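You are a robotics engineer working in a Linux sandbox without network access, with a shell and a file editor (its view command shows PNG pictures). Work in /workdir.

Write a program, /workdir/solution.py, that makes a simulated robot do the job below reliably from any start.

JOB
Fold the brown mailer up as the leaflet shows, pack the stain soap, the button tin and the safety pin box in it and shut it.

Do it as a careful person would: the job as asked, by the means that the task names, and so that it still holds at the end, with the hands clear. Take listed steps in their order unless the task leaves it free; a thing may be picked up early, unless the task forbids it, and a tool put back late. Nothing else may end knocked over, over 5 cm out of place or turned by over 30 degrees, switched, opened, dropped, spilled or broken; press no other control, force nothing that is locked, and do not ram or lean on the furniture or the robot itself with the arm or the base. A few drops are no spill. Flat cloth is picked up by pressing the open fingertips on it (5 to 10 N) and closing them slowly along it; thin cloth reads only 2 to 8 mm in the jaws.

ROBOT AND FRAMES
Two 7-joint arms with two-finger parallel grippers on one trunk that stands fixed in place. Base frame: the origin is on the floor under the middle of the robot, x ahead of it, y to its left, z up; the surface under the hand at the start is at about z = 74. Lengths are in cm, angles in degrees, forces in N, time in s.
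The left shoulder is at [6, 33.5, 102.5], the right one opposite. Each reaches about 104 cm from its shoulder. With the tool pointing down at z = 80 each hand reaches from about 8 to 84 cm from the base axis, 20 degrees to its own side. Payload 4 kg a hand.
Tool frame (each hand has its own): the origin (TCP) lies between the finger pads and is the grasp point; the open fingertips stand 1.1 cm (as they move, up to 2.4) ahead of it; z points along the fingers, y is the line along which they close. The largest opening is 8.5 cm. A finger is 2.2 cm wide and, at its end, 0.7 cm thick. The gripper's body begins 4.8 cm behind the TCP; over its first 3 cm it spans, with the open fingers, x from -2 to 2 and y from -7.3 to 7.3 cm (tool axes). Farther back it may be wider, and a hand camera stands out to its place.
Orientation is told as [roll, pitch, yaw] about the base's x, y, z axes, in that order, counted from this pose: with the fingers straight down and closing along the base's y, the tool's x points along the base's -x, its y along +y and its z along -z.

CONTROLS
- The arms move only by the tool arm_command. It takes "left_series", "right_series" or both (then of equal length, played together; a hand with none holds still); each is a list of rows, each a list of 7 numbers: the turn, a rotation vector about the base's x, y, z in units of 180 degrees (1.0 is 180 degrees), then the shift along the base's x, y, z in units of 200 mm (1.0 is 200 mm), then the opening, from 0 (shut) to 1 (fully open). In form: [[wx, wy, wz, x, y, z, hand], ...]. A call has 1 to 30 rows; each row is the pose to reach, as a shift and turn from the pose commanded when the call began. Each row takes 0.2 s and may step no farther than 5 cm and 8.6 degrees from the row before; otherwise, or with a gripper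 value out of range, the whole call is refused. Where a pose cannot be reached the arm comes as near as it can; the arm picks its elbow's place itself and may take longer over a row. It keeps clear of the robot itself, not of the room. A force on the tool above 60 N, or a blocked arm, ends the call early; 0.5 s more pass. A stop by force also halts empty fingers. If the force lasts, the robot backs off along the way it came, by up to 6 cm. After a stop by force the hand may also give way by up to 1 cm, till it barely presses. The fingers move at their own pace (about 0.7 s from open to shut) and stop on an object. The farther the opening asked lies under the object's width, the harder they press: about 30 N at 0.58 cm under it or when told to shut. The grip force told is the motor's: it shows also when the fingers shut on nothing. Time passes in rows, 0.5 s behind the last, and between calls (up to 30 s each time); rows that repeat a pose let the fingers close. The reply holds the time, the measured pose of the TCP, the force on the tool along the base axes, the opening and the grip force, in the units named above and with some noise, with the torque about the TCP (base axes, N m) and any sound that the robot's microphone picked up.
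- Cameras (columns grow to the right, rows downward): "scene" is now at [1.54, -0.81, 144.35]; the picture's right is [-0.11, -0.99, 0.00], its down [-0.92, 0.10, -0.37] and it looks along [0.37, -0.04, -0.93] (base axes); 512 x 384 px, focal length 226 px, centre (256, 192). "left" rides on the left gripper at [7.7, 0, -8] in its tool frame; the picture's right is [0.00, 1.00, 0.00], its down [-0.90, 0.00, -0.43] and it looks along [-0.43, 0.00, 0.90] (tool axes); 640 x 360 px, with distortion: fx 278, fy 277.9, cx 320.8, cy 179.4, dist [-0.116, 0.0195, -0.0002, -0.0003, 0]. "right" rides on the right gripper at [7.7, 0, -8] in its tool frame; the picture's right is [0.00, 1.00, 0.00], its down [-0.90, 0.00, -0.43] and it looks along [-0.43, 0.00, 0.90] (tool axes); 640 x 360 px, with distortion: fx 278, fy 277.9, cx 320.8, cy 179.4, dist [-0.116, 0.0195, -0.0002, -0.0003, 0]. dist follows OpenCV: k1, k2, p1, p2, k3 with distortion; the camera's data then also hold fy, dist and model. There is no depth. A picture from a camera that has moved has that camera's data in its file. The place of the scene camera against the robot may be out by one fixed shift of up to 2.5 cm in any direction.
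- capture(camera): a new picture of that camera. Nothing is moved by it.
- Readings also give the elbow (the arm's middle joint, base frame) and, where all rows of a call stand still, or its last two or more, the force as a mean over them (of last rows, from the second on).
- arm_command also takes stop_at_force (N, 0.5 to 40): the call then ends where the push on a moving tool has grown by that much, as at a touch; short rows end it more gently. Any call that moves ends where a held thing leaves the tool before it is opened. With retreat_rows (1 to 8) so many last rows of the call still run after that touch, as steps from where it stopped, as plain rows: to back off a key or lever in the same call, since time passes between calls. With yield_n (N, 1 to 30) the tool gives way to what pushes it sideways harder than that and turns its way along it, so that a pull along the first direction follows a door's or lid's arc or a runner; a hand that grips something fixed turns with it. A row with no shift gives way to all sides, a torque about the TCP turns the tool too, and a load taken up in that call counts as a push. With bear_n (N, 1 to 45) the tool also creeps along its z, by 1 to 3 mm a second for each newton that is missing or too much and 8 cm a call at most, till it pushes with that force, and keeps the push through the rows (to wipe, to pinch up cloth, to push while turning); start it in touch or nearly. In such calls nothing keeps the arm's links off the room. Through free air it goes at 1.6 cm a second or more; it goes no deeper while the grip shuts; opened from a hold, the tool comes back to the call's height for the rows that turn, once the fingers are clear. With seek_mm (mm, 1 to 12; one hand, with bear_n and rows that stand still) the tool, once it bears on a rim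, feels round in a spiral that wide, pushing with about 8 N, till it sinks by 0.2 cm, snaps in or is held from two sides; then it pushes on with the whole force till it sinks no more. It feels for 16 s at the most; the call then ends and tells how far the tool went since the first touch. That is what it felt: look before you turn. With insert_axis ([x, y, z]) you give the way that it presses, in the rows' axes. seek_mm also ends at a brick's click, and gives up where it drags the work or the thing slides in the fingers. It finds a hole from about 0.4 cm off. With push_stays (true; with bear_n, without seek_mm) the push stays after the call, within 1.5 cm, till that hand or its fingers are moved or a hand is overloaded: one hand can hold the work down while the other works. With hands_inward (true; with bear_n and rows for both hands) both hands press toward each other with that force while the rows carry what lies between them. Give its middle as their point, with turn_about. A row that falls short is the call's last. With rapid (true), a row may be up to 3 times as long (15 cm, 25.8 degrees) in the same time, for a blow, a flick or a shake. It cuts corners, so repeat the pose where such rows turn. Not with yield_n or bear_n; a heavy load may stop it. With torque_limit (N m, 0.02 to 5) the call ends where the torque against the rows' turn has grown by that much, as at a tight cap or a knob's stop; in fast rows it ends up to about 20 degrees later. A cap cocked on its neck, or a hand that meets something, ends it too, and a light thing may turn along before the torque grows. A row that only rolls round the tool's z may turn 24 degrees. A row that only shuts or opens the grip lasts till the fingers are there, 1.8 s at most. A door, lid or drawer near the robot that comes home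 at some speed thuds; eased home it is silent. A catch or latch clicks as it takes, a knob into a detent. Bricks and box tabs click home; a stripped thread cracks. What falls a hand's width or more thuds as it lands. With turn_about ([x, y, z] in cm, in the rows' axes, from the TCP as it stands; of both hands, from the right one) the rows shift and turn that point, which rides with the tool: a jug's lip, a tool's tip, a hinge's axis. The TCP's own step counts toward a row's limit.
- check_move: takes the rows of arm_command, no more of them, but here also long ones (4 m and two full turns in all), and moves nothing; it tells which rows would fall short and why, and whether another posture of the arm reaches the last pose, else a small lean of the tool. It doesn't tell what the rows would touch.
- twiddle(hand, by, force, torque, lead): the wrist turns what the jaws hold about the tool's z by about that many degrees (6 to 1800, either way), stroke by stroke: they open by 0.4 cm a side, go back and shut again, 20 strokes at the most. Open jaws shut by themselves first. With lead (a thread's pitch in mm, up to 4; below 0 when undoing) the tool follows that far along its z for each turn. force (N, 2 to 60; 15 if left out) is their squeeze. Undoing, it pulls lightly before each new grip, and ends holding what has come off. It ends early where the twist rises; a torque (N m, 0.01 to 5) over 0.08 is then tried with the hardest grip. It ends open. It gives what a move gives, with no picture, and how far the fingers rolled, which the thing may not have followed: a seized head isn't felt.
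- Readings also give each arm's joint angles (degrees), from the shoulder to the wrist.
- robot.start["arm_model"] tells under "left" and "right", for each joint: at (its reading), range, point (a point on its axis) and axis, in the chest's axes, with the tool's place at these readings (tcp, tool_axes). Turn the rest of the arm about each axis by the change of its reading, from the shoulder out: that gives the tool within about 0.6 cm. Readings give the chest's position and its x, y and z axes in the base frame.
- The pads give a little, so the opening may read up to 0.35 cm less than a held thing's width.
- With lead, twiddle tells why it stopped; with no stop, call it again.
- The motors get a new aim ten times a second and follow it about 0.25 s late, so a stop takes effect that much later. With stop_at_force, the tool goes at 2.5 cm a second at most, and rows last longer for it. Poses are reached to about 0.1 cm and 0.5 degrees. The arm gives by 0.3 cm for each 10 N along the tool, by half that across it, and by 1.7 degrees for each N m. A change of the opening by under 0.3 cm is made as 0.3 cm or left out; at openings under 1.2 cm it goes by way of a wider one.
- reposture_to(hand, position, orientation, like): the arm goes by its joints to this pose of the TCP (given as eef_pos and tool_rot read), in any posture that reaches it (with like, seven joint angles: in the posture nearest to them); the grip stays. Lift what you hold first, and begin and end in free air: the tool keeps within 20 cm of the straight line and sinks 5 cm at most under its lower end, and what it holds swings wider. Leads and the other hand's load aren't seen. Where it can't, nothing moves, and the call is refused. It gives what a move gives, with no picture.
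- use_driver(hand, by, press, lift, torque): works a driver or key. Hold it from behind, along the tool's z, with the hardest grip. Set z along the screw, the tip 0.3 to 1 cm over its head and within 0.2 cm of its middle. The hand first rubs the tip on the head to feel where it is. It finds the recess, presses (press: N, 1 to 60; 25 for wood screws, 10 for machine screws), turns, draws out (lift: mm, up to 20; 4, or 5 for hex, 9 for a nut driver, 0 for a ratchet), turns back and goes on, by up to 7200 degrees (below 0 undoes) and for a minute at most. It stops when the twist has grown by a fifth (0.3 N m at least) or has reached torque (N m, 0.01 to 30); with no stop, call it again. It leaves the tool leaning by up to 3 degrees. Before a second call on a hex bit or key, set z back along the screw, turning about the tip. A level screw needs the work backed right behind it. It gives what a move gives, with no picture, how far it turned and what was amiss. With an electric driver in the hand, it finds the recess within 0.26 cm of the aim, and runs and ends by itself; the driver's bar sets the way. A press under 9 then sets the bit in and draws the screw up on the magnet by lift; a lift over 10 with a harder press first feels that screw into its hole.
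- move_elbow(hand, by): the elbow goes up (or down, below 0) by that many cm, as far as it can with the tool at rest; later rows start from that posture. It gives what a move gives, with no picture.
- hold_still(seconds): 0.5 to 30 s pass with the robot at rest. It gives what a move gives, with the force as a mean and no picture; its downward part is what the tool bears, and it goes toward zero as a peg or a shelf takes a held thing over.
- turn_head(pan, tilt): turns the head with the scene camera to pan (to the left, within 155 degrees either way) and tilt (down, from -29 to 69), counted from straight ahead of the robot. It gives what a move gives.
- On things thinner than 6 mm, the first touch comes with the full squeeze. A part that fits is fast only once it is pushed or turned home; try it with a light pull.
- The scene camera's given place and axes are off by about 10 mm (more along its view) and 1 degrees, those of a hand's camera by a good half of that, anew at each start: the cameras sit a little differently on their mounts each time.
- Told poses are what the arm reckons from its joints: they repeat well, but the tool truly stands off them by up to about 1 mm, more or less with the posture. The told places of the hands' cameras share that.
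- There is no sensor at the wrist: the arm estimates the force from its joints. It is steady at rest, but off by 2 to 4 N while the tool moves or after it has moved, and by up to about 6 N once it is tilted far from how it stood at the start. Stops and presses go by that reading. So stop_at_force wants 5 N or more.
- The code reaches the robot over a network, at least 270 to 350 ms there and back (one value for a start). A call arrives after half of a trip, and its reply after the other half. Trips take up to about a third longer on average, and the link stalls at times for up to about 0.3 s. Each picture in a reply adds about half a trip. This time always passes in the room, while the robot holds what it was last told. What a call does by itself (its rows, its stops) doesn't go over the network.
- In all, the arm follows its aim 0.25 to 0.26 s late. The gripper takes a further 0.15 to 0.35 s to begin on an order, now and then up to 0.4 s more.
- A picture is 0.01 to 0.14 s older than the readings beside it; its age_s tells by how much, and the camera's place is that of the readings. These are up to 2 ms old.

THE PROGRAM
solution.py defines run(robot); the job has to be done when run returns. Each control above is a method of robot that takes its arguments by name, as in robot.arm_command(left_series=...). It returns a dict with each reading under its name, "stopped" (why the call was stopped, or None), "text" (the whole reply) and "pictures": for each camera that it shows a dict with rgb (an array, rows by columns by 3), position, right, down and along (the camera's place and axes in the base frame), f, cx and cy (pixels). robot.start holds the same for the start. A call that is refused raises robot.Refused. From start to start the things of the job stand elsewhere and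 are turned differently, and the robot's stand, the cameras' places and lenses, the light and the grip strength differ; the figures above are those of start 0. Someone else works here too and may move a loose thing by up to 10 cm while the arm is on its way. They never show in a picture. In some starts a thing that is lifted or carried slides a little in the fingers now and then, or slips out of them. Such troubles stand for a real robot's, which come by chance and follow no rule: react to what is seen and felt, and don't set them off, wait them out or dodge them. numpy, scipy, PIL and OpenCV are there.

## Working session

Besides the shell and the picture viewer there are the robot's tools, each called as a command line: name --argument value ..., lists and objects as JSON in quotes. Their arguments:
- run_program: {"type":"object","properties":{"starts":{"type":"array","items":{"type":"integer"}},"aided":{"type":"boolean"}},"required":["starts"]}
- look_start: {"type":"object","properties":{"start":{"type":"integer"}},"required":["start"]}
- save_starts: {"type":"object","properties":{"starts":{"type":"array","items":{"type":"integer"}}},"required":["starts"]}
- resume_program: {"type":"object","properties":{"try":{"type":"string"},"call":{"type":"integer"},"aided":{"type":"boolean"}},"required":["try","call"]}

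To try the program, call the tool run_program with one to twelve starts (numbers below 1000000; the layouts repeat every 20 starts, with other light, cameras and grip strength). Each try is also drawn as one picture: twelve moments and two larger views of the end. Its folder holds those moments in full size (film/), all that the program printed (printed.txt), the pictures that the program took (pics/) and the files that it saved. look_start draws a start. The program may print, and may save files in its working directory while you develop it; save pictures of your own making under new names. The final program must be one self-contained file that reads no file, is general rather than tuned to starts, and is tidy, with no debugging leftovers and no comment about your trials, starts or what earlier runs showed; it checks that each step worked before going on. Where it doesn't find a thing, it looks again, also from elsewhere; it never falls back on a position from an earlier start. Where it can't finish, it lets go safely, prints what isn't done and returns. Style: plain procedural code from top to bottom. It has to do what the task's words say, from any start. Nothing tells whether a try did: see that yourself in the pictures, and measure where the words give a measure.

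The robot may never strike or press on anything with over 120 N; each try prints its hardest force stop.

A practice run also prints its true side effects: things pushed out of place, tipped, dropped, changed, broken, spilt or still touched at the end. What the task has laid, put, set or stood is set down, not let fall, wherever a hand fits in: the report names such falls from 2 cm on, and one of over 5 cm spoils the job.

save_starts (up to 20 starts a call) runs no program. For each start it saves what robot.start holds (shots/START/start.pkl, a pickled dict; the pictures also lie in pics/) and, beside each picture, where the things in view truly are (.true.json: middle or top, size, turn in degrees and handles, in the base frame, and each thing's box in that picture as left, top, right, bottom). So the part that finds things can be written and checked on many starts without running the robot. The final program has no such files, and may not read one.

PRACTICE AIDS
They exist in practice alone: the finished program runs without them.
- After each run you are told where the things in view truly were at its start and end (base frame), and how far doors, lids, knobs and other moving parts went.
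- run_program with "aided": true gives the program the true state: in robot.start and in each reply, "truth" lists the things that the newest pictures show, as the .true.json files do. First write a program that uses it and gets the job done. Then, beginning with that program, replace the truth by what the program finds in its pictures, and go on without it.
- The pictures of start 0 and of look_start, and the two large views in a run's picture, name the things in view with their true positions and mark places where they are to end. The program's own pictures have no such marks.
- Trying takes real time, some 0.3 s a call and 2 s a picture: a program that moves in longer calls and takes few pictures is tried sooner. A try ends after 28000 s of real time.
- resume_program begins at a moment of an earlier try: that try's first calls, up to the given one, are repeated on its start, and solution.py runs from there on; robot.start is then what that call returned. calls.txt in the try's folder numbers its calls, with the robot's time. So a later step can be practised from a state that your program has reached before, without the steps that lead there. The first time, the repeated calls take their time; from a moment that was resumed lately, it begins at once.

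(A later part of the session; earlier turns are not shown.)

```bash
cd /workdir && cat src/d_pack.py src/e_run.py
```

```text
# ---------------------------------------------------------------- the goods

GOODS = {'stain soap': (6.2, 3.8, 1.7), 'button tin': (4.8, 4.8, 1.7), 'safety pin box': (5.6, 3.4, 1.6)}
COMPASS = np.array([(cos(angle), sin(angle)) for angle in range(0, 360, 15)])


def is_round(name):
    return GOODS[name][0] == GOODS[name][1]


def good_corners(name, place, inset=0):
    """The upper rim of a thing at a place, which is the x, y and z of its foot and its yaw."""
    length, width, height = GOODS[name]
    rim = COMPASS if is_round(name) else np.array([(1, 1), (1, -1), (-1, -1), (-1, 1)])
    points = np.array([(a * (length / 2 - inset), b * (width / 2 - inset), height) for a, b in rim])
    return points @ turn([0, 0, 1], place[3]).T + place[:3]


def faces(name):
    """What a patch in a picture may show, as the insets and depths of its rims: the top, with the sides, or the label."""
    if is_round(name):
        return [(0, 0)], [(0, 0), (0, .7)]
    return [(0, 0)], [(0, 0), (0, GOODS[name][2])], [(.32, 0)]


def hull_of(mask):
    return cv2.convexHull(cv2.findNonZero(mask.astype(np.uint8)))[:, 0]


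def good_outlines(name, view):
    """The hulls of the patches that may be this thing's top face."""
    red, blue, light = view['tint'][..., 0], view['tint'][..., 2], view['rgb'].min(axis=2)
    colour = {'stain soap': (red < -.08) & (blue < -.25), 'button tin': (red > .25) & (red + np.minimum(blue, .1) > .3) & (blue > -.3),
              'safety pin box': (red < .05) & (blue > .16)}[name] & (view['rgb'].max(axis=2) > 25)
    count, patches = cv2.connectedComponents(cv2.dilate(colour.astype(np.uint8), np.ones((3, 3))))
    sizes, hulls = np.bincount(patches[colour], minlength=count), []
    for k in [k for k in np.argsort(-sizes)[:4] if sizes[k] > 30]:
        hulls.append(hull_of(colour & (patches == k)))
        if not is_round(name):
            within = cv2.fillConvexPoly(np.zeros(light.shape, np.uint8), hulls[-1], 1) > 0
            brightest = within & (light >= np.percentile(light[within], 95))
            white = abs(view['tint'] - np.median(view['tint'][brightest], axis=0)).max(axis=2) < .12
            labels = cv2.connectedComponents((white & (light > .62 * light[brightest].mean())).astype(np.uint8))[1]
            if labels[brightest].any():
                hulls.append(hull_of(labels == np.bincount(labels[brightest])[1:].argmax() + 1))
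    return hulls


def fit_good(name, sightings, guess, level=.6, trust=.5):
    """The place that best matches these sightings (view, hull, face), and the misfit left, in cm.

    The thing is expected to lie level cm above the table, and trust weighs that against the views.
    """
    def misfit(place):
        gaps = []
        for view, hull, face in sightings:
            pixels = project(view, model, np.vstack([good_corners(name, place, inset) - (0, 0, depth) for inset, depth in face]))
            scale = np.linalg.norm(place[:3] - view['eye']) / view['f']
            gaps += list(((pixels @ COMPASS.T).max(axis=0) - (hull @ COMPASS.T).max(axis=0) - 1.1) * scale)
        return np.r_[gaps, trust * (place[2] - TABLE - level), 1e-3 * (place[3] - guess[3])]

    found = least_squares(misfit, guess, loss='soft_l1', f_scale=.15, x_scale=(1, 1, 1, 10), ftol=1e-4)
    return found.x, np.sqrt(np.mean(found.fun ** 2))


def spot_good(name, view):
    """Finds a thing in one view and notes its place. Returns the place and the sighting, or None twice."""
    eye, axes, focal = camera(view, model)
    best, least = (None, None), .35
    for hull in good_outlines(name, view):
        rays = np.c_[(hull - np.array(VIEW_SIZE) / 2) / focal, np.ones(len(hull))] @ axes.T
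        ground = eye[:2] + rays[:, :2] * (TABLE + 2.3 - eye[2]) / np.minimum(rays[:, 2:], -.05)
        middle, size, angle = cv2.minAreaRect(ground.astype(np.float32))
        if 2 < min(size) and 3.5 < max(size) < 9:
            for face in faces(name):
                place, misfit = fit_good(name, [(view, hull, face)], vec(*middle, TABLE + .6, angle + 90 * np.argmax(size)))
                if misfit < least and -2.5 < place[2] - TABLE < 5:
                    best, least = (place, (view, hull, face)), misfit
                    now['goods'][name] = place
    return best


def spot_among_goods(name):
    view = take_view(RIGHT)
    return {good: spot_good(good, view) for good in GOODS}[name]


def on_mailer(points):
    """Points of the base frame in the mailer's frame."""
    return (points - box_origin()) @ box_axes()


def is_inside(place):
    return bool(np.all(abs(on_mailer(place[:3])[:2]) < (5.6, 8.6)))


def find_good(name):
    """Looks for a thing on the table and in the mailer, from one viewpoint after another."""
    for x, y, yaw in ((15, -30, 0), (14, 0, 0), (26, -20, 0), (27, -30, -180), (15, -20, -90), (20, -45, -30)):
        go(RIGHT, [[vec(now['edge'] + x, model['y'] + y, TABLE + 27), compose(0, 0, yaw), 1]])
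        place, _ = spot_among_goods(name)
        if place is not None:
            return place
    raise Stuck(f'the {name} is not to be seen')


# ---------------------------------------------------------------- packing

# Balls that cover the hand and its wrist: their middles in tool axes, and their radii.
HAND = np.array([(8, 0, -10, 2.5), (5.5, 2.5, -15.5, 3), (5.5, -2.5, -15.5, 3), (-3, 0, -10.5, 3), (0, 0, -31, 5.5),
                 (0, 5, -8, 2.2), (0, -5, -8, 2.2), (0, 4.2, -3, 1.5), (0, -4.2, -3, 1.5)])
SLANT = 18
CARRY_HEIGHT = 4.4
PORCH = -12.5


def path_room(path):
    """The least room on a path of the right hand, in cm: from the mailer, the wall and the joints' limits."""
    angles, card, margins = reading(RIGHT, 'joint angles'), outline_points(model)[0], []
    for pose in plan_rows({RIGHT: path}, 4)[RIGHT]:
        angles = follow(RIGHT, angles, pose)
        balls = pose[0] + HAND[:, :3] @ pose[1].T
        gaps = np.minimum(np.linalg.norm(balls[:, None] - card, axis=2).min(axis=1), now['edge'] + 51 - balls[:, 0])
        margins += [*(gaps - HAND[:, 3]), *(angles - JOINT_RANGE[0]) / 5, *(JOINT_RANGE[1] - angles) / 5]
    return min(margins)


def goods_room(name, points):
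    """How far each of these points is from the other goods, seen from above."""
    rims = [good_corners(good, place)[:, :2].astype(np.float32) for good, place in now['goods'].items() if good != name]
    return np.array([min([9] + [-cv2.pointPolygonTest(rim, (x, y), True) for rim in rims]) for x, y, _ in points])


def grasp_pose(place, yaw, width):
    """The fingertips around a thing and down on what it lies on; the tool slants toward its camera."""
    rotation = turn([0, 0, 1], yaw) @ compose(0, -SLANT, 0)
    return at(*on_mailer(place[:3] + vec(0, 0, PAD_WIDE * sin(SLANT))), rotation, min(1, (width + 1.6) / STROKE))


def way_down(grasp):
    far = drawn_back(grasp, 13)
    return [raised(now[RIGHT], max(0, 22 - fingertip(RIGHT)[2])), raised(far, 10), far]


def best_grasp(name, place):
    """The room, yaw and width of the grasp with most room. A box is taken by its ends only where it must be."""
    grasps = []
    for quarter, yaw in enumerate(np.arange(place[3] % 180 - 360, 60, 30 if is_round(name) else 90)):
        if yaw > -290:
            width = GOODS[name][1 - quarter % 2]
            pose = grasp_pose(place, yaw, width)
            pads = place[:3] + [pose[1] @ (x, (width / 2 + y) * side, 0) for x in (-1, 1) for y in (.8, 1.7) for side in NAME]
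            room = min(path_room(way_down(pose) + [pose]), 2 * goods_room(name, pads).min(), 2.5)
            grasps.append((min(room, .3 if width > GOODS[name][1] else 9) - abs(yaw) / 2000, yaw, width))
    return max(grasps)


def close_in(name, place):
    """Comes down toward a thing until a far and a near view agree on it. Returns the grasp and its width."""
    for _ in range(4):
        (_, yaw, width), sightings = best_grasp(name, place), []
        go(RIGHT, [[*pose[:2], 1] for pose in way_down(grasp_pose(place, yaw, width))])
        for tolerance in (3, 1.2):
            seen, sighting = spot_among_goods(name)
            if seen is None:
                raise Stuck(f'the {name} is out of sight')
            slew = 0 if is_round(name) else (seen[3] - place[3] + 90) % 180 - 90
            moved = np.linalg.norm(seen[:2] - place[:2]) > tolerance or abs(slew) > 8 * tolerance
            place, yaw = seen, yaw + slew
            if moved:
                break
            sightings.append(sighting)
            if len(sightings) == 2:
                return grasp_pose(fit_good(name, sightings, place)[0], yaw, width), width
            go(RIGHT, [[*drawn_back(grasp_pose(place, yaw, width), 5)[:2], 1]])
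    raise Stuck(f'the {name} does not stay in one place')


def carry(width, path, **options):
    go(RIGHT, path, loaded=True, **options)
    if not -.5 < reading(RIGHT, 'gripper_width') - width < .4:
        raise Stuck('the thing is not in the fingers')


def pick(name, place):
    """Feels for what a thing lies on and grips it just above that. Returns the width that is gripped."""
    pose, width = close_in(name, place)
    go(RIGHT, [drawn_back(pose, 3)] * 3)
    go(RIGHT, [drawn_back(pose, -1.2)], speed=.3, stop_at_force=9)
    if (pose[0] - now[RIGHT][0]) @ pose[1][:, 2] > 1:
        raise Stuck('the fingers came down on something')
    go(RIGHT, [drawn_back(now[RIGHT], .45)] * 2)
    grip(RIGHT, 0)
    carry(width, [drawn_back(now[RIGHT], 1)])
    return width


def in_lane(v, z):
    """The slanted tool on its line down into the mailer, which passes under the open lid's flaps."""
    return at(1.8 - z * np.tan(np.radians(SLANT)), v, z, lean(-SLANT, 0, 0))


def way_to_porch(name, lane):
    """A low path for the held thing to the front of the mailer that passes beside the other goods, not over them."""
    slanted, (u, v, _), held = lean(-SLANT, 0, 0), fingertip(RIGHT), now[RIGHT][1]
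    porch = at(PORCH, lane, CARRY_HEIGHT, slanted)
    if abs(v) < 9 and abs(u) < 6:
        return [drawn_back(now[RIGHT], 8), in_lane(v, 9.5), at(PORCH, v, 9.5, slanted), porch]
    lift = at(u, v, CARRY_HEIGHT, held)
    ways = [[lift, at(u + step * cos(angle), v + step * sin(angle), CARRY_HEIGHT, rotation),
             at(PORCH, corner, CARRY_HEIGHT, slanted), porch]
            for step, angle in ((0, 0), (8, 0), (8, 45), (8, 90), (8, 135), (8, 180), (14, 180))
            for rotation in (held, slanted) for corner in (max(v, -16), lane)]

    def score(way):
        track = np.array(through([pose[0] + 1.7 * pose[1][:, 2] for pose in way], 8))
        beside_mailer = np.linalg.norm(np.maximum(abs(on_mailer(track)[:, :2]) - (5.8, 9.5), 0), axis=1)
        room = min(path_room(way), beside_mailer[16:].min() - 4, track[:, 0].min() - now['edge'] - 1.5, 1.5)
        return (3 * room + np.minimum(goods_room(name, track), 5).mean() + np.minimum(beside_mailer, 6).mean()
                - .01 * np.linalg.norm(np.diff(track, axis=0), axis=1).sum())

    return max(ways, key=score)


def set_down():
    """Lowers what the right hand holds until it lands, lets go of it and draws back."""
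    go(RIGHT, [raised(now[RIGHT], .2 - fingertip(RIGHT)[2])], speed=.3, stop_at_force=7)
    grip(RIGHT, min(STROKE, reading(RIGHT, 'gripper_width') + .7))
    go(RIGHT, [drawn_back(now[RIGHT], 12)])


def fetch(name, place, u, v):
    """Brings a thing into the mailer. One that was taken by its ends is first laid down and taken anew."""
    slanted = lean(-SLANT, 0, 0)
    width = pick(name, place)
    carry(width, way_to_porch(name, v), speed=3)
    if width > GOODS[name][1]:
        set_down()
        return fetch(name, find_good(name), u, v)
    if not locate([take_view(LEFT)]):
        raise Stuck('the mailer is not to be seen')
    carry(width, [at(PORCH, v, 9.5, slanted), in_lane(v, 9.5), at(min(u, .8), v, 3, slanted), at(u, v, 3, slanted)])
    set_down()


def look_inside(name):
    """Finds the mailer and a thing on its floor. Returns the thing's corners in the mailer's frame."""
    go(RIGHT, [at(-3.5, 0, 16, lean(0, 0, 0), 1)])
    view = take_view(RIGHT)
    locate([take_view(LEFT), view])
    place, sighting = spot_good(name, view)
    if place is None or not is_inside(place):
        raise Stuck(f'the {name} is not in the mailer')
    return on_mailer(good_corners(name, fit_good(name, [sighting], place, CARD, 5)[0]))


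def nudge(corners, side):
    """Pushes a thing along the floor to one end of the mailer, with the shut fingers."""
    u, reach = corners[:, 0].mean(), corners[:, 1] * side

    def beside(gap, z):
        return at(u + .3 - z * np.tan(np.radians(SLANT)), (reach.min() - 1.25 - gap) * side, z, lean(-SLANT, 0, 0))

    way = 7.3 - reach.max()
    go(RIGHT, [beside(.3, 12)] * 3 + [beside(.3, .9)], speed=3)
    go(RIGHT, [beside(-way, .9)] * 2 + [beside(.5 - way, .9)], speed=.5)
    go(RIGHT, [beside(.5 - way, 12)])


def lies_well(name, corners):
    """Whether a thing lies square in the mailer and behind the way of the tuck."""
    return corners[:, 0].min() > -4.7 and np.ptp(corners[:, 1]) < GOODS[name][1] + 1.5


def pack(name, u, v, side):
    """Sets a thing down in the mailer and, unless side is 0, pushes it on toward that end."""
    ready((230, 5), (0, 15))
    place = find_good(name)
    if not is_inside(place):
        fetch(name, place, u, v)
    corners = look_inside(name)
    if not lies_well(name, corners) and best_grasp(name, now['goods'][name])[0] > 0:
        fetch(name, now['goods'][name], u, v)
        corners = look_inside(name)
    for _ in range(2):
        if side and (corners[:, 1] * side).max() < 6.7:
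            nudge(corners, side)
            corners = look_inside(name)
    go(RIGHT, [at(-5, -20, 21, lean(0, 0, 0), 1)])
    return True


# ---------------------------------------------------------------- shutting

def lid_point(name, lid, tuck, u, gap=0):
    return outside(name, {'back': 90.5, 'lid': lid, 'tuck': tuck}, u, 0, gap)[0]


def hold_tray():
    """Presses on the left wall's top with both fingertips, clear of the lid's way."""
    def above(v, z):
        return at(-2.2, v, z, lean(0, 20, 270), .45)

    go(LEFT, [above(14, 19), above(10.4, 11)] + [above(9.85, 7.8)] * 3)
    go(LEFT, [above(9.85, 5.9)] * 3, speed=.4)


def crease_lid():
    """Pushes the lid most of the way over from behind, after which it rests half shut."""
    rotation = lean(0, -20, -270)

    def pushing(lid, gap=0):
        return upon(*(lid_point('lid', lid, 0, 21.4, gap) + vec(PAD_THICK, 0, 0)), rotation)

    start = model['lid'] - 4
    u = lid_point('lid', start, 0, 22.9, 3)[0]
    go(RIGHT, [at(u, -20, 20, rotation), pushing(start, 2.5)]
       + [pushing(lid) for lid in np.arange(start, 72, 2)] + [pushing(72)] * 2
       + [pushing(lid) for lid in range(70, 30, -8)] + [pushing(34, 3)])


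def clasping_lid(lid, tuck, upright=0, height=0):
    """One fingertip on the lid's back and the other on the tuck's face; upright turns the tool to the vertical."""
    back = lid_point('lid', lid, tuck, 18.4)
    span = back - lid_point('tuck', lid, tuck, 26.2)
    tilt = np.degrees(np.arctan2(-span[2], span[0])) * (1 - upright)
    width = np.linalg.norm(span) * (1 - upright) + 6 * upright
    middle = back - vec(cos(tilt), 0, -sin(tilt)) * width / 2
    return at(*(middle + vec(0, 0, height)), lean(tilt, 0, -270), width / STROKE)


def shut():
    now['creases'] = 'lid',
    ready((270, 10), (-270, -25))
    hold_tray()
    if model['lid'] < 30:
        crease_lid()
    else:
        go(RIGHT, [at(-3, -10, 22, lean(0, 0, -270))])
    go(RIGHT, [clasping_lid(46, 70, 0, 6)] + [clasping_lid(46, 70, 0, 3)] * 2)
    go(RIGHT, [clasping_lid(46, 70), clasping_lid(48, 74)], speed=1)
    keys = (48, 74), (55, 120), (62, 122), (68, 118)
    for leg in zip(keys, keys[1:]):
        go(RIGHT, [clasping_lid(*key) for key in through(leg, 8)] + [clasping_lid(*leg[1])])
        if reading(RIGHT, 'wrist_force')[2] > 12:
            raise Stuck('the lid jams')
    go(RIGHT, [clasping_lid(68 + 5 * share, 118, share) for share in np.linspace(0, 1, 9)])
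    go(RIGHT, [clasping_lid(lid, 118, 1) for lid in range(73, 93)])
    wait(8)
    down = fingertip(RIGHT)[2] < 6.8
    lift_off(RIGHT, 14)
    go(LEFT, [drawn_back(now[LEFT], 10)])
    rest(LEFT)
    model.update({'lid': 89, 'tuck': 90, ('wing', LEFT): 90, ('wing', RIGHT): 90})
    look()
    return down and model['lid'] > 74


# ---------------------------------------------------------------- the job

def let_go():
    """Opens the fingers a little and draws both hands back and up, out of the work."""
    if now['task'].startswith('packing') and reading(RIGHT, 'gripper_width') > 3 and now[RIGHT][2] == 0:
        set_down()
    for side in NAME:
        now[side] = [*measured(side), min(1, float(reading(side, 'gripper_width')) / STROKE + .2)]
        try:
            go(side, [now[side]] * 4)
            height = fingertip(side)[2]
            if height < 18:
                go(side, [drawn_back(now[side], 6)], speed=2)
                go(side, [raised(now[side], max(0, 20 - fingertip(side)[2]))])
        except Stuck:
            pass


def attempt(task, step, *arguments):
    """Runs a step until its own check passes."""
    now.update(task=task, creases=())
    for _ in range(4):
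        try:
            if step(*arguments):
                return
        except Stuck as trouble:
            print(f'{task}: {trouble}')
            let_go()
            rest(LEFT, RIGHT)
            look()
    raise Stuck('it failed four times')


def begin(robot):
    now.clear()
    now.update(robot=robot, reply=robot.start, task='finding the mailer', creases=(), goods={})
    model.clear()
    model.update(dict.fromkeys(PANELS, 0), x=40, y=15, yaw=0)
    for side in NAME:
        now[side] = [*measured(side), 1]


def steps():
    return [('lifting the lid', start_lid),
            ('creasing the front wall', start_front),
            ('folding the back wall', fold_back),
            ('folding the front wall', fold_front),
            ('folding the left ears', fold_ears, LEFT),
            ('folding the right ears', fold_ears, RIGHT),
            ('raising the right wall', raise_side, RIGHT),
            ('raising the left wall', raise_side, LEFT),
            ('rolling the right wall', roll_side, RIGHT),
            ('rolling the left wall', roll_side, LEFT),
            ('moving the tray', bring_tray),
            ('bending the tuck', bend_tuck),
            ('bending the right wing', bend_wing, RIGHT),
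            ('bending the left wing', bend_wing, LEFT),
            ('packing the stain soap', pack, 'stain soap', .8, -2.6, RIGHT),
            ('packing the button tin', pack, 'button tin', 1.5, 2.2, LEFT),
            ('packing the safety pin box', pack, 'safety pin box', -1.2, .3, 0),
            ('shutting the lid', shut)]


def run(robot):
    begin(robot)
    try:
        survey()
        for step in steps():
            attempt(*step)
    except (Stuck, robot.Refused) as trouble:
        let_go()
        print(f"Not done, from {now['task']} on: {trouble}")
```

```bash
cd /workdir && cat src/b_see.py && cat dev/dbg.py dev/x.py res.sh mk.sh; ls dev
```

```text
# ---------------------------------------------------------------- seeing

VIEW_SIZE = (800, 450)


def outline_samples(outline):
    """Points along a panel's outline, and the outline's direction at each."""
    corners = np.array(outline, float)
    points, directions = [], []
    for a, b in zip(corners, np.roll(corners, -1, axis=0)):
        count = int(round(np.linalg.norm(b - a) / .7))
        points += [vec(*(a + (b - a) * (k + .5) / count), 0) for k in range(count)]
        directions += [vec(*unit(b - a), 0)] * count
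    return np.array(points), np.array(directions)


SAMPLES = {name: outline_samples(panel[3]) for name, panel in PANELS.items()}


def prepare(picture, side):
    """A view without lens distortion or colour cast; its tone is 1 on card, -1 on the table, 0 if dark."""
    lens = np.array([[picture['f'], 0, picture['cx'] - .5], [0, picture['fy'], picture['cy'] - .5], [0, 0, 1]])
    pinhole = np.array([[picture['f'], 0, VIEW_SIZE[0] / 2], [0, picture['f'], VIEW_SIZE[1] / 2], [0, 0, 1]])
    maps = cv2.initUndistortRectifyMap(lens, np.array(picture['dist']), None, pinhole, VIEW_SIZE, cv2.CV_32FC1)
    rgb = cv2.GaussianBlur(cv2.remap(picture['rgb'].astype(np.float32), *maps, cv2.INTER_LINEAR), (0, 0), .8) + 1
    tint = np.log(rgb / rgb[..., 1:2])
    lit = rgb.max(axis=2) > 50
    if ('cast', side) not in now:
        table = lit & (tint[..., 0] < -.07) & (rgb[..., 1] > 80)
        if table.sum() > 10000:
            now['cast', side] = np.median(tint[table], axis=0) - vec(-.165, 0, -.03)
    tint = (tint - now.get(('cast', side), 0)).astype(np.float32)
    return {'side': side, 'f': picture['f'], 'eye': np.array(picture['position']), 'tint': tint, 'rgb': rgb,
            'axes': np.column_stack([picture['right'], picture['down'], picture['along']]),
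            'tone': np.clip(tint[..., 0] / .1, -1, 1) * lit}


def take_view(side):
    return prepare(now['robot'].capture(camera=NAME[side])['pictures'][NAME[side]], side)


def camera(view, state):
    """The camera's place, axes and focal length, with the corrections to its mount."""
    mount = vec(*(state['mount', view['side'], k] for k in range(7)))
    axes = view['axes'] @ cv2.Rodrigues(np.radians(mount[3:6]))[0]
    return view['eye'] + view['axes'] @ mount[:3], axes, view['f'] * (1 + mount[6] / 100)


def project(view, state, points):
    eye, axes, focal = camera(view, state)
    local = (points - eye) @ axes
    return local[..., :2] / np.maximum(local[..., 2:], 1) * focal + np.array(VIEW_SIZE) / 2


def sample(image, pixels):
    grid = pixels.astype(np.float32).reshape(-1, pixels.shape[-2], 2)
    return cv2.remap(image, grid, None, cv2.INTER_LINEAR).reshape(pixels.shape[:-1])


def world_frames(state):
    axes, origin = turn([0, 0, 1], state['yaw']), vec(state['x'], state['y'], TABLE)
    return {name: (axes @ rotation, axes @ shift + origin) for name, (rotation, shift) in panel_frames(state).items()}


def outline_points(state):
    """All outline samples in the base frame: on the underside, on the top side, and a step further along."""
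    parts = []
    for name, (rotation, shift) in world_frames(state).items():
        points, directions = SAMPLES[name]
        parts.append(np.stack([points, points + vec(0, 0, CARD), points + .1 * directions]) @ rotation.T + shift)
    return np.concatenate(parts, axis=1)


def silhouette(view, state):
    mask = np.zeros(VIEW_SIZE[::-1], np.uint8)
    for name, (rotation, shift) in world_frames(state).items():
        for z in (0, CARD):
            corners = np.array([(u, v, z) for u, v in PANELS[name][3]]) @ rotation.T + shift
            cv2.fillPoly(mask, [np.round(project(view, state, corners) * 8).astype(np.int32)], 1, shift=3)
    return mask


def match_outline(view, state, window):
    """Pairs the model's silhouette with card-to-table edges up to window pixels from it.

    Returns the paired samples with their normals and aims, and the number of samples that the
    picture contradicts.
    """
    under, over, along = project(view, state, outline_points(state))
    normal = (along - under)[:, ::-1] * (1, -1)
    normal /= np.linalg.norm(normal, axis=1, keepdims=True) + 1e-9
    mask = silhouette(view, state).astype(np.float32)
    middle = (under + over) / 2
    ahead, behind = sample(mask, middle + 3.5 * normal), sample(mask, middle - 3.5 * normal)
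    normal *= np.sign(behind - ahead)[:, None]
    face = (((over - under) * normal).sum(axis=1) > 0).astype(int)
    pixels = np.where(face[:, None], over, under)
    steps = np.arange(-window - 3, window + 4)
    profile = sample(view['tone'], pixels[:, None] + steps[:, None] * normal[:, None])
    drop = profile[:, :-6] - profile[:, 6:]
    best = np.argmax(drop - .3 * abs(steps[3:-3]) / window, axis=1)
    on_rim = abs(behind - ahead) > .9
    paired = np.flatnonzero(on_rim & (drop[np.arange(len(best)), best] > 1.4))
    crossing = profile[paired[:, None], best[paired, None] + np.arange(7)]
    card = (crossing - crossing[:, -1:]) / (crossing[:, :1] - crossing[:, -1:])
    distance = steps[best[paired]] + card.sum(axis=1) - .5
    aims = (pixels[paired] * normal[paired]).sum(axis=1) + distance
    wrong = on_rim & ((profile[:, 0] < -.6) | (profile[:, window + 3:].min(axis=1) > .6))
    return (face[paired], paired), normal[paired], aims, wrong.sum()


def fit(views, spread):
    """Refines the entries of the model named in spread, which tells how far each may be off.

    Returns the new model and the share of its visible outline that the views bear out.
    """
    names = list(spread)
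    prior, width = vec(*(model[name] for name in names)), vec(*spread.values())
    values = prior.copy()

    def misfit(trial, matches):
        state = {**model, **dict(zip(names, trial))}
        points = outline_points(state)
        return np.concatenate([(project(view, state, points[index]) * normal).sum(axis=1) - aims
                               for view, (index, normal, aims, _) in zip(views, matches)])

    for window in (18, 12, 8, 5, 3, 3):
        matches = [match_outline(view, {**model, **dict(zip(names, values))}, window) for view in views]
        errors = misfit(values, matches)
        slopes = np.column_stack([(misfit(values + step, matches) - errors) / .01 for step in .01 * np.eye(len(names))])
        change = np.zeros(len(names))
        for _ in range(4):
            weighted = slopes.T * .3 / (1 + ((errors + slopes @ change) / (window / 4)) ** 2)
            change = -np.linalg.solve(weighted @ slopes + np.diag(width ** -2),
                                      weighted @ errors + (values - prior) / width ** 2)
        values += change
    good, bad = (abs(errors) < 2.5).sum(), sum(match[3] for match in matches)
    return {**model, **dict(zip(names, values))}, good / (good + bad + 8)


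def search_place(views, distance, angle):
    """Tries the mailer at all places within this distance and turn, and keeps the one most on card."""
    points = []
    for name, (rotation, shift) in panel_frames(model).items():
        rim = SAMPLES[name][0]
        points += list((.85 * rim[::4] + .15 * rim.mean(axis=0)) @ rotation.T + shift)
    steps = np.arange(-distance, distance + .1, 1.3)
    places = box_origin() + np.array([(x, y, 0) for x in steps for y in steps])
    scores = {}
    for yaw in model['yaw'] + np.arange(-angle, angle + .1, 4):
        cloud = places[:, None] + np.array(points) @ turn([0, 0, 1], yaw).T
        score = sum(sample(view['tone'], project(view, model, cloud)).sum(axis=1) for view in views)
        scores[(*places[score.argmax(), :2], yaw)] = score.max()
    model.update(zip(('x', 'y', 'yaw'), max(scores, key=scores.get)))


def search_folds(views, names):
    """Tries each of these creases at all angles, and keeps the one whose silhouette covers the card best."""
    gains = [np.where(view['tone'] == 0, 0, view['tone'] - .3).astype(np.float32) for view in views]

    def score(name, angle):
        state = {**model, name: angle}
        covered = sum(cv2.sumElems(gain * silhouette(view, state))[0] for view, gain in zip(views, gains))
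        return covered - 3 * abs(angle - model[name])

    for name in names * min(len(names), 2):
        model[name] = max(range(-6, 100, 6), key=lambda angle: score(name, angle))


def locate(views):
    """Updates the mailer's place and folds from these views. The creases in work may stand at any angle."""
    believed, unsure = dict(model), list(now['creases'])
    spread = {'x': 2, 'y': 2, 'yaw': 5, **{name: 5 for name in PANELS if believed[name] or name in unsure}}
    best, most = believed, 0
    for search in (False, True):
        model.update(believed)
        if search:
            search_place(views, 14, 32)
        for _ in range(2):
            search_folds(views, unsure)
            state, share = fit(views, spread)
            model.update(state)
            if share > most:
                best, most = state, share
            if share > .93:
                break
        if most > .88:
            break
    model.update(best if most > .75 else believed)
    return most > .75


def look():
    """Finds the mailer from the rest poses, or else from further out."""
    if locate([take_view(LEFT), take_view(RIGHT)]):
        return
    for u, v, yaw in ((-8, 19, 180), (-4, 20, 90)):
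        move({side: [at(u, v * side, 27, lean(0, 0, yaw * side), 1)] for side in NAME})
        found = locate([take_view(LEFT), take_view(RIGHT)])
        rest(LEFT, RIGHT)
        if found:
            return
    raise Stuck('the mailer is not to be seen')


# ---------------------------------------------------------------- the first survey

MAP_X, MAP_Y = np.arange(5, 95, .5), np.arange(-70, 90, .5)


def park_pose(side):
    return [vec(42, 13 + 33 * side, TABLE + 24), compose(0, 0, 180 * side), 1]


def unwind():
    """Parks the hands, each rolling the way that takes its last joint away from the end of its range."""
    paths = {}
    for side in NAME:
        way = side * np.sign(reading(side, 'joint angles')[6])
        positions = np.linspace(now[side][0], park_pose(side)[0], 13)
        paths[side] = [[position, compose(0, 0, 15 * k * way), 1] for k, position in enumerate(positions)]
    move(paths)
    for side in NAME:
        swing_elbow(side, 5)


def find_blank(views):
    """Finds the flat blank anywhere in front of the robot."""
    mounts = {('mount', side, k): .5 for side in NAME for k in range(6)}
    for shift in (0, 15, 2):
        model.update(x=40, y=15, yaw=0)
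        if shift:
            move({side: [[vec(46, shift + 22 * side, TABLE + 27), compose(0, 0, 180), 1]] for side in NAME})
            views = [take_view(LEFT), take_view(RIGHT)]
        search_place(views, 26, 60)
        state, share = fit(views, {'x': 3, 'y': 3, 'yaw': 5, **mounts})
        if share > .75:
            model.update(state)
            return
    raise Stuck('the mailer is not to be seen')


def calibrate():
    """Looks at the blank from all round, to learn how the cameras sit on the hands. Returns the views."""
    views = []
    for side in NAME:
        move({hand: [park_pose(hand)] for hand in NAME})
        for x, y, z, to_x, to_y, yaw in ((-3, 0, 24, 0, 0, 15), (3, 0, 14, 0, 15, 90),
                                         (10, 2, 23, -8, 0, 180), (2, 8, 17, 0, 12, 255)):
            position = vec(38 + x, np.clip(model['y'], 10, 16 + 4 * side) + y * side, TABLE + z)
            go(side, [[position, compose(-to_y * side, to_x, yaw * side), 1]])
            views.append(take_view(side))
    mounts = {('mount', side, k): .7 if k < 6 else .3 for side in NAME for k in range(7)}
    state, _ = fit(views, {'x': 3, 'y': 3, 'yaw': 5, **mounts})
    model.update(state)
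    if min(fit([view], {'x': .01})[1] for view in views) < .75:
        return None
    return views


def map_table(views):
    """Notes the table's front edge and how far each place on it is from the things that stand there."""
    grid = np.stack([*np.meshgrid(MAP_X, MAP_Y, indexing='ij'), np.full((len(MAP_X), len(MAP_Y)), TABLE)], axis=2)
    table, card = np.zeros(grid.shape[:2], bool), np.zeros(grid.shape[:2], np.uint8)
    for view in views:
        table |= sample(view['tone'], project(view, model, grid)) < -.8
    table = cv2.morphologyEx(table.astype(np.uint8), cv2.MORPH_OPEN, np.ones((3, 3)))
    now['edge'] = MAP_X[np.argmax(table.sum(axis=1) > 30)] - .25
    for name, (rotation, shift) in world_frames(model).items():
        corners = np.array([(u, v, 0) for u, v in PANELS[name][3]]) @ rotation.T + shift
        cv2.fillPoly(card, [np.round(map_cells(corners)).astype(np.int32)], 1)
    free = cv2.morphologyEx(table | card, cv2.MORPH_CLOSE, np.ones((5, 5)))
    free[MAP_X < now['edge'] + 1] = 1
    now['room'] = (cv2.distanceTransform(free, cv2.DIST_L2, 5) - cv2.distanceTransform(1 - free, cv2.DIST_L2, 5)) / 2


def map_cells(points):
    return (points[..., 1::-1] - (MAP_Y[0], MAP_X[0])) * 2


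def survey():
    views = [prepare(now['robot'].start['pictures'][NAME[side]], side) for side in NAME]
    unwind()
    for _ in range(3):
        model.update({('mount', side, k): 0 for side in NAME for k in range(7)})
        find_blank(views)
        views = calibrate()
        move({side: [park_pose(side)] for side in NAME})
        if views:
            map_table(views)
            rest(LEFT, RIGHT)
            return
        views = [take_view(LEFT), take_view(RIGHT)]
    raise Stuck('the cameras do not agree on where the mailer is')


def best_place(x, beside):
    """The y that leaves most room for the mailer, squared up at x, and for hands at the v's beside it."""
    shape = outline_points({**model, 'x': x, 'y': 0, 'yaw': 0})[0]
    shape = np.vstack([shape[shape[:, 2] < TABLE + 8], [(x, v, TABLE) for v in beside]])
    options = np.arange(-10, 45, .5)
    room = sample(now['room'], map_cells(shape + options[:, None, None] * vec(0, 1, 0))).min(axis=1)
    return options[np.argmax(np.minimum(room, 2.5) - .02 * abs(options - 10))]


def best_way(start, goal):
    """Places from start to goal that keep the mailer clearest of the other things on the table."""
    def clearance(way):
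        shapes = [outline_points({**model, 'x': x, 'y': y, 'yaw': yaw})[0] for x, y, yaw in way]
        return sum(min(2, sample(now['room'], map_cells(shape[None, shape[:, 2] < TABLE + 8])).min()) for shape in shapes)

    shares = (.5, .5, .5), (1, .5, 0), (1, 0, 0), (1, 1, 0), (0, 1, 0), (0, 0, 1), (0, 1, 1)
    return max((through([start, start + (goal - start) * share, goal], 6) for share in shares), key=clearance)


# ================================================================ DEBUG
import pickle, base64, time as _time, traceback
np.set_printoptions(precision=2, suppress=True, linewidth=200)
_print, _log = print, open('log.txt', 'w')
def print(*a):
    _print(*a, file=_log, flush=True); s = ' '.join(map(str, a))
    if DBG.get('loud') or s.startswith(('Not done', 'end', 'Traceback')) or s.startswith(now['task'] + ':'): _print(s[:1500 if s[0] == 'T' else 170])
DBG = {'n': 0, 'truth': {}, 'resume': None, 'quiet': False}
SH = {'front wall': 'front', 'back wall': 'back', 'lid': 'lid', 'tuck flap': 'tuck'}
for _s, _a in NAME.items():
    for _b, _c in (('front ear', 'front ear'), ('back ear', 'back ear'), ('outer wall', 'outer'), ('wall top', 'top'), ('inner wall', 'inner'), ('lid wing', 'wing')):
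        SH[_a + ' ' + _b] = (_c, _s)
def _short(k): return k[0].upper() if isinstance(k, str) else ('l' if k[1] > 0 else 'r') + ''.join(w[0] for w in k[0].split())
class Proxy:
    def __init__(s, r): s.r = r; s.Refused = r.Refused; s.start = dict(r.start)
    def __getattr__(s, name):
        def call(**k):
            DBG['n'] += 1
            rep = getattr(s.r, name)(**k)
            for t in rep.get('truth') or []:
                DBG['truth'][t['name'].replace('brown mailer ', '')] = t
            txt = rep.get('text', '')
            if name == 'arm_command' and (rep.get('stopped') or 'heard' in txt or 'out of reach' in txt) and ('left the tool' not in str(rep.get('stopped')) or 'pack' in now['task']) and ('as much as' not in str(rep.get('stopped')) or 'heard' in txt):
                h = [l for l in txt.split('\n') if 'heard' in l or 'out of reach' in l]
                print(f"   [{DBG['n']}] {str(rep.get('stopped'))[:110]} {' '.join(h)[:160]}")
            if name == 'arm_command' and DBG.get('v'):
                now['reply'] = rep
                hs = [h for h in NAME if NAME[h] + '_series' in k or np.linalg.norm(reading(h, 'wrist_force')) > 6]
                x = ''
                if DBG['v'] > 1 and min(fingertip(h)[2] for h in hs) < 14:
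                    DBG['n'] += 1; T = {t['name'].replace('brown mailer ', ''): t for t in s.r.capture(camera='scene')['truth']}
                    x = ' '.join(f"{_short(SH[k])}={T[k]['now']:.0f}" for k in SH if k in T and abs(T[k]['now'] - DBG.get(('v', k), 0)) > .6)
                    DBG.update({('v', k): T[k]['now'] for k in SH if k in T})
                    m = T.get('brown mailer')
                    if m: x += f" box{(box_axes().T @ (vec(*m['centre']) - box_origin()))[:2].round(1)}{m['yaw'] + 90 - model['yaw']:.0f}"
                print(f"    {DBG['n']} " + ' '.join(f"{NAME[h][0]}{fingertip(h).round(2)}F{(box_axes().T @ reading(h, 'wrist_force')).round().astype(int)}" + (f"q{reading(h, 'joint angles').round().astype(int)}" if DBG.get('q') else '') for h in hs), x)
            return rep
        return call
def report(tag=''):
    T = DBG['truth']; m = T.get('brown mailer')
    s = ' '.join(f"{_short(SH[k])}={T[k]['now']:.0f}" + (f"({model[SH[k]]:.0f})" if abs(T[k]['now'] - model[SH[k]]) > 4 else '')
                 for k in SH if k in T and (abs(T[k]['now'] - DBG.get(('was', k), 0)) > 2.5 or abs(T[k]['now'] - model[SH[k]]) > 8))
    for k in SH:
        if k in T and abs(T[k]['now'] - DBG.get(('was', k), 0)) > 2.5: DBG['was', k] = T[k]['now']
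    s += ' |' + ''.join(f" {_short(k)}{model[k]:.0f}" for k in SH.values() if abs(model[k] - DBG.get(('m', k), 0)) > 1.5)
    DBG.update({('m', k): model[k] for k in SH.values() if abs(model[k] - DBG.get(('m', k), 0)) > 1.5})
    if 0: s = ' '.join(f"{_short(k)}={model[k]:.0f}" for k in SH.values() if abs(model[k]) > 2)
    e = f" err {model['x'] - m['centre'][0]:.2f} {model['y'] - m['centre'][1]:.2f} {(model['yaw'] - m['yaw'] - 90 + 180) % 360 - 180:.1f}" if m else ''
    print(f"  {tag}[{DBG['n']}] {model['x']:.1f} {model['y']:.1f} {model['yaw']:.1f}{e} sh{DBG.get('share', 0):.2f} {s}")
def peek(tag, *cams):
    DBG['truth'] = {}
    for c in cams or ('scene',): now['robot'].capture(camera=c)
    report(tag + ' ')
    print('     ' + ' '.join(f"{NAME[h][0]}{fingertip(h)} F{(box_axes().T @ reading(h, 'wrist_force')).round()} w{reading(h, 'gripper_width')}" for h in NAME))
_look, _fit, _attempt, _survey, _begin = look, fit, attempt, survey, begin
def fit(*a):
    r = _fit(*a); DBG['share'] = r[1]; return r
def look(*a):
    DBG['truth'] = {}
    try: _look(*a)
    finally: report()
def survey():
    if DBG['resume']: return
    _survey(); report('survey '); print('  edge', now['edge'])
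def begin(robot):
    _begin(Proxy(robot))
    if DBG['resume']:
        m, n, DBG['n'], DBG['first'], now['robot'].start['arm_model'] = pickle.loads(base64.b64decode(DBG['resume']))
        model.update(m); now.update(n)
        for h in NAME: now[h] = [*measured(h), n[h][2]] if np.linalg.norm(measured(h)[0] - n[h][0]) > .5 else n[h]
class Halt(BaseException): pass
def attempt(task, *a):
    if DBG.get('first'):
        if task != DBG['first']: return
        DBG['first'] = None
    if task == DBG.get('last'): raise Halt()
    if task in DBG.get('vs', {}): DBG['v'] = DBG['vs'][task]
    print(f"{task} @{DBG['n']} t={now['reply']['time_s']:.0f}")
    pickle.dump((model, {k: v for k, v in now.items() if k not in ('robot', 'reply')}, DBG['n'], task, now['robot'].start['arm_model']), open(f"state_{DBG['n']}.pkl", 'wb'))
    return _attempt(task, *a)
_run = run
def run(robot):
    try: _run(robot)
    except Halt: pickle.dump((model, {k: v for k, v in now.items() if k not in ('robot', 'reply')}, DBG['n'], DBG.get('last'), now['robot'].start['arm_model']), open(f"state_{DBG['n']}.pkl", 'wb'))
    except Exception: print(traceback.format_exc()[-1500:])
    print(f"end @{DBG['n']} t={now['reply']['time_s']:.0f}")
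_spot = spot_good
def spot_good(name, view):
    p, s = _spot(name, view); t = DBG['truth'].get(name)
    if name not in now['task']: return p, s
    if p is not None and t and np.linalg.norm(p[:2] - t['centre'][:2]) < .7 and not is_inside(p): return p, s
    if p is None: print(f"   [{DBG['n']}] {name}: none", t and t['centre'])
    else: print(f"   [{DBG['n']}] {name}: {p} mis {fit_good(name, [s], p)[1]:.2f}" + (f" err {p[:3] - [*t['centre'][:2], t['foot_top_z'][0]]} {(p[3] - t['yaw'] + 90) % 180 - 90:.0f} tilt {t['tilt']}" if t else '') + (f" box {on_mailer(p[:3])}" if is_inside(p) else ''))
    return p, s
def tr():
    T = {t['name'].replace('brown mailer ', ''): t for t in now['robot'].capture(camera='scene').get('truth') or []}
    return T
def trs(*names):
    T = tr(); m = T.get('brown mailer'); inv = {v: k for k, v in SH.items()}
    return ' '.join(f"{_short(n)}={T[inv[n]]['now']:.1f}" if inv[n] in T else f"{_short(n)}=?" for n in names) + (f" box{(box_axes().T @ (vec(*m['centre']) - box_origin()))[:2].round(1)}{(m['yaw'] + 90 - model['yaw'] + 180) % 360 - 180:.0f}" if m else '')
def fs(h): return f"{NAME[h][0]}{fingertip(h).round(2)}F{(box_axes().T @ reading(h, 'wrist_force')).round().astype(int)}"
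DBG.update(vs={'lifting the lid': 2, 'creasing the front wall': 1, 'folding the front wall': 0, 'raising the right wall': 2, 'rolling the right wall': 1, 'packing the stain soap': 0, 'shutting the lid': 1})
#!/bin/sh
# ./res.sh <run number> <call> [extra files] : build solution.py that resumes from a saved state
f=$(find runs/$1_start* -name "state_$2.pkl" | head -1); r=$1; shift; shift
python3 -c "import base64,sys; print('DBG[\"resume\"] =', base64.b64encode(open('$f','rb').read()))" > dev/_state.py
./mk.sh dev/dbg.py dev/_state.py "$@"; echo $f
#!/bin/sh
# ./mk.sh [extra files] -> sol.py (final program) and solution.py (with extras appended)
cat src/[a-e]_*.py > sol.py; cat sol.py "$@" > solution.py; python3 -m py_compile solution.py
_state.py
arm.py
dbg.py
e1.py
e10.py
e11.py
e12.py
e13.py
e14.py
e15.py
e16.py
e17.py
e18.py
e19.py
e2.py
e20.py
e21.py
e22.py
e23.py
e24.py
e25.py
e26.py
e27.py
e28.py
e29.py
e3.py
e30.py
e31.py
e32.py
e33.py
e34.py
e4.py
e5.py
e6.py
e7.py
e8.py
e9.py
ed.py
geo.py
gt.py
gt2.py
gv.py
kin.py
lay.pkl
lay.py
lib.py
lib2.py
mock.py
mock_more.py
once.py
ov.py
sc.py
scan.py
scan2.py
st.py
t1.py
trace.py
vis.py
x.py
```

```bash
cd /workdir && ls runs/079_start21 && for s in 21 23 25 26 27 28 38 39; do echo "== $s"; sed -n '/^packing the stain/,$p' runs/079_start$s/log.txt | grep -v '^    [0-9]' | cut -c1-170; done | head -150
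```

```text
calls.txt
film
film.png
log.txt
pics
printed.txt
solution.py
state_113.pkl
state_131.pkl
state_157.pkl
state_179.pkl
state_200.pkl
state_22.pkl
state_237.pkl
state_280.pkl
state_314.pkl
state_346.pkl
state_357.pkl
state_376.pkl
state_389.pkl
state_404.pkl
state_434.pkl
state_463.pkl
state_488.pkl
state_97.pkl
== 21
packing the stain soap @404 t=993
   [427] stain soap: [ 43.69   7.26  74.64 179.05] mis 0.05 err [-0.21  0.16  0.34] -1 tilt 0 box [ 0.56 -2.22  0.64]
   [433] stain soap: [44.19  4.16 73.94  1.63] mis 0.09 err [ 0.29  0.06 -0.36] 2 tilt 0 box [ 1.09 -5.41 -0.06]
packing the button tin @434 t=1056
   [456] button tin: [44.95 12.   73.79 97.27] mis 0.09 err [ 0.25  0.2  -0.51] -61 tilt 0 box [ 1.79  2.45 -0.21]
   [462] button tin: [ 44.7   14.48  74.57 159.  ] mis 0.04 err [-0.1   0.18  0.27] -3 tilt 0 box [1.52 4.97 0.57]
packing the safety pin box @463 t=1106
   [487] safety pin box: [ 41.77  10.09  74.53 180.55] mis 0.04 err [-0.03  0.19  0.23] 1 tilt 0 box [-1.36  0.46  0.53]
shutting the lid @488 t=1160
  [511] 43.2 9.5 -0.7 err 0.23 -0.34 0.3 sh0.97 L=91(84) lt=91(82) | B91 L84 T90 lbe82 lt82 lw90 ro93 rt80 rw90
end @511 t=1229
== 23
packing the stain soap @399 t=996
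   [408] stain soap: [ 50.56 -20.66  74.53  92.05] mis 0.03 err [ 0.66  0.54 -0.37] -1 tilt 0
   [426] stain soap: [42.83  6.84 74.56  0.66] mis 0.05 err [-0.17 -0.16  0.26] 1 tilt 0 box [ 0.23 -2.6   0.56]
   [432] stain soap: [43.08  4.09 74.53  4.63] mis 0.06 err [-0.12 -0.01  0.23] -0 tilt 0 box [ 0.43 -5.35  0.53]
packing the button tin @433 t=1067
   [455] button tin: [ 44.15  11.62  73.91 132.04] mis 0.09 err [ 0.05 -0.18 -0.39] 55 tilt 0 box [ 1.67  2.11 -0.09]
   [461] button tin: [44.18 14.15 74.36 37.37] mis 0.07 err [-0.12 -0.15  0.06] -36 tilt 0 box [1.74 4.7  0.36]
packing the safety pin box @462 t=1116
   [484] safety pin box: [40.81  9.66 74.72 -1.35] mis 0.07 err [-0.29 -0.14  0.42] -1 tilt 0 box [-1.72  0.34  0.72]
shutting the lid @485 t=1160
  [508] 43.5 9.9 5.3 err 0.13 0.00 0.3 sh0.96 lbe=90(81) | B94 L49 T65 lbe81 lt82 lw90 rt81 rw90
  [526] 43.4 9.9 5.2 err -0.06 -0.04 0.2 sh0.97  | B90 L85 T90 ro88
end @526 t=1273
== 25
packing the stain soap @414 t=1055
   [437] stain soap: [ 43.25   6.36  74.12 179.14] mis 0.07 err [ 0.15 -0.04 -0.18] 1 tilt 0 box [ 0.73 -2.7   0.12]
   [443] stain soap: [ 42.74   3.79  74.69 177.11] mis 0.05 err [-0.36  0.09  0.39] -1 tilt 0 box [ 0.33 -5.22  0.69]
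packing the button tin @444 t=1122
   [466] button tin: [ 44.13  11.17  74.08 142.67] mis 0.06 err [-0.07 -0.03 -0.22] 25 tilt 0 box [1.48 2.07 0.08]
   [472] button tin: [44.36 13.9  74.53 63.13] mis 0.04 err [-0.24  0.    0.23] -52 tilt 0 box [1.62 4.86 0.53]
packing the safety pin box @473 t=1173
   [496] safety pin box: [ 41.19   9.45  74.52 180.26] mis 0.08 err [-0.21 -0.05  0.22] 1 tilt 0 box [-1.42  0.39  0.52]
shutting the lid @497 t=1220
  [521] 42.7 9.1 -1.7 err 0.03 -0.22 0.3 sh0.97  | L85 T90 lbe83 lo88 lt85 lw90 ro92 rt83 rw90
end @521 t=1292
== 26
packing the stain soap @425 t=1060
   [450] stain soap: [43.18 13.98 74.62  0.45] mis 0.06 err [-0.22  0.18  0.32] -1 tilt 0 box [ 0.45 -2.43  0.62]
   [456] stain soap: [43.23 11.33 74.74  0.02] mis 0.07 err [-0.27  0.23  0.44] -1 tilt 0 box [ 0.43 -5.03  0.74]
packing the button tin @457 t=1136
   [479] button tin: [ 44.25  18.6   73.73 -47.59] mis 0.11 err [ 0.25  0.1  -0.57] 34 tilt 0 box [ 1.66  2.2  -0.27]
   [485] button tin: [44.05 21.22 74.57 47.05] mis 0.04 err [-0.15  0.02  0.27] -49 tilt 0 box [1.51 4.76 0.57]
packing the safety pin box @486 t=1187
   [507] safety pin box: [41.27 16.69 74.52  2.62] mis 0.05 err [-0.03 -0.01  0.22] 1 tilt 0 box [-1.36  0.33  0.52]
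shutting the lid @508 t=1229
  [531] 42.7 16.3 1.2 err 0.13 -0.26 0.2 sh0.97  | B91 L83 T90 lbe82 lt84 lw90 rfe88 ro93 rt83 rw90
end @531 t=1298
== 27
packing the stain soap @389 t=1008
   [412] stain soap: [44.03  6.05 74.55  2.04] mis 0.07 err [-0.17 -0.05  0.25] 0 tilt 0 box [ 0.34 -2.66  0.55]
   [418] stain soap: [44.16  3.34 74.51  1.59] mis 0.07 err [-0.14  0.04  0.21] -0 tilt 0 box [ 0.35 -5.32  0.51]
packing the button tin @419 t=1078
   [441] button tin: [45.09 10.9  74.16 58.6 ] mis 0.07 err [ 0.09 -0.1  -0.14] -42 tilt 0 box [1.56 2.23 0.16]
   [447] button tin: [ 45.2   13.39  74.   133.98] mis 0.09 err [ 0.2  -0.01 -0.3 ] 38 tilt 0 box [1.76 4.69 0.  ]
packing the safety pin box @448 t=1132
   [471] safety pin box: [42.37  8.78 74.6   2.47] mis 0.03 err [-0.03 -0.02  0.3 ] 0 tilt 0 box [-1.23  0.22  0.6 ]
shutting the lid @472 t=1182
  [494] 43.6 8.6 1.9 err 0.19 -0.22 -0.1 sh0.98 B=91 L=91(84) | L84 T90 lbe83 lo88 lt84 lw90 rt83 rw90
end @494 t=1251
== 28
packing the stain soap @392 t=1021
   [416] stain soap: [43.25 10.23 74.54 -0.15] mis 0.03 err [-0.15 -0.17  0.24] 1 tilt 0 box [ 0.54 -2.63  0.54]
   [422] stain soap: [43.31  7.67 74.64  3.89] mis 0.06 err [-0.29 -0.03  0.34] -0 tilt 0 box [ 0.58 -5.15  0.64]
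packing the button tin @423 t=1092
   [445] button tin: [44.04 15.01 74.55 59.26] mis 0.04 err [-0.26 -0.19  0.25] 6 tilt 0 box [1.41 2.17 0.55]
   [451] button tin: [43.9  17.55 74.66 35.31] mis 0.05 err [-0.3  -0.15  0.36] -18 tilt 0 box [1.29 4.61 0.66]
packing the safety pin box @452 t=1146
   [475] safety pin box: [41.28 12.92 74.47  2.36] mis 0.05 err [-0.12 -0.18  0.17] 1 tilt 0 box [-1.38  0.1   0.47]
shutting the lid @476 t=1198
  [500] 42.5 12.7 0.4 err -0.05 -0.46 0.4 sh0.95 rw=89 | L83 T90 lbe82 lt85 lw90 rt83 rw90
end @500 t=1270
== 38
packing the stain soap @399 t=1016
   [423] stain soap: [ 39.15   7.09  74.5  179.6 ] mis 0.05 err [-0.25  0.09  0.2 ] -1 tilt 0 box [ 0.05 -2.51  0.5 ]
   [429] stain soap: [39.19  4.39 74.6   3.12] mis 0.07 err [-0.41  0.19  0.3 ] -2 tilt 0 box [ 0.15 -5.13  0.6 ]
packing the button tin @430 t=1087
   [452] button tin: [40.24 11.89 74.32 36.13] mis 0.05 err [-0.16 -0.01  0.02] 3 tilt 0 box [1.18 2.33 0.32]
   [458] button tin: [ 40.39  14.34  74.53 187.28] mis 0.04 err [-0.21  0.04  0.23] -20 tilt 0 box [1.31 4.8  0.53]
packing the safety pin box @459 t=1138
   [481] safety pin box: [ 37.35  10.03  74.62 176.81] mis 0.07 err [-0.35  0.13  0.32] -3 tilt 0 box [-1.73  0.42  0.62]
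shutting the lid @482 t=1181
  [505] 39.2 9.7 -0.4 err 0.09 -0.23 -0.4 sh0.98  | L85 T90 lbe85 lo87 lt85 lw90 ro95 rt84 rw90
end @505 t=1252
== 39
packing the stain soap @397 t=1027
   [420] stain soap: [38.76  7.47 74.71  1.16] mis 0.07 err [-0.54  0.07  0.41] -2 tilt 0 box [-0.02 -2.69  0.71]
   [426] stain soap: [39.01  4.83 74.56  3.57] mis 0.05 err [-0.39  0.03  0.26] -1 tilt 0 box [ 0.17 -5.25  0.56]
packing the button tin @427 t=1094
   [449] button tin: [ 40.2   12.11  74.19 129.96] mis 0.06 err [-0.1  -0.09 -0.11] 19 tilt 0 box [1.48 2.11 0.19]
   [455] button tin: [40.23 14.77 74.45  6.8 ] mis 0.04 err [-0.17 -0.03  0.15] 76 tilt 0 box [1.54 4.66 0.45]
packing the safety pin box @456 t=1146
   [478] safety pin box: [ 36.96  10.33  74.61 177.01] mis 0.05 err [-0.34  0.03  0.31] -4 tilt 0 box [-1.79  0.32  0.61]
shutting the lid @479 t=1191
  [502] 38.7 10.0 0.4 err -0.17 -0.08 -0.6 sh0.97  | F92 L88 T90 lbe82 lt85 lw90 rbe88 rt83 rw90
end @502 t=1262
```

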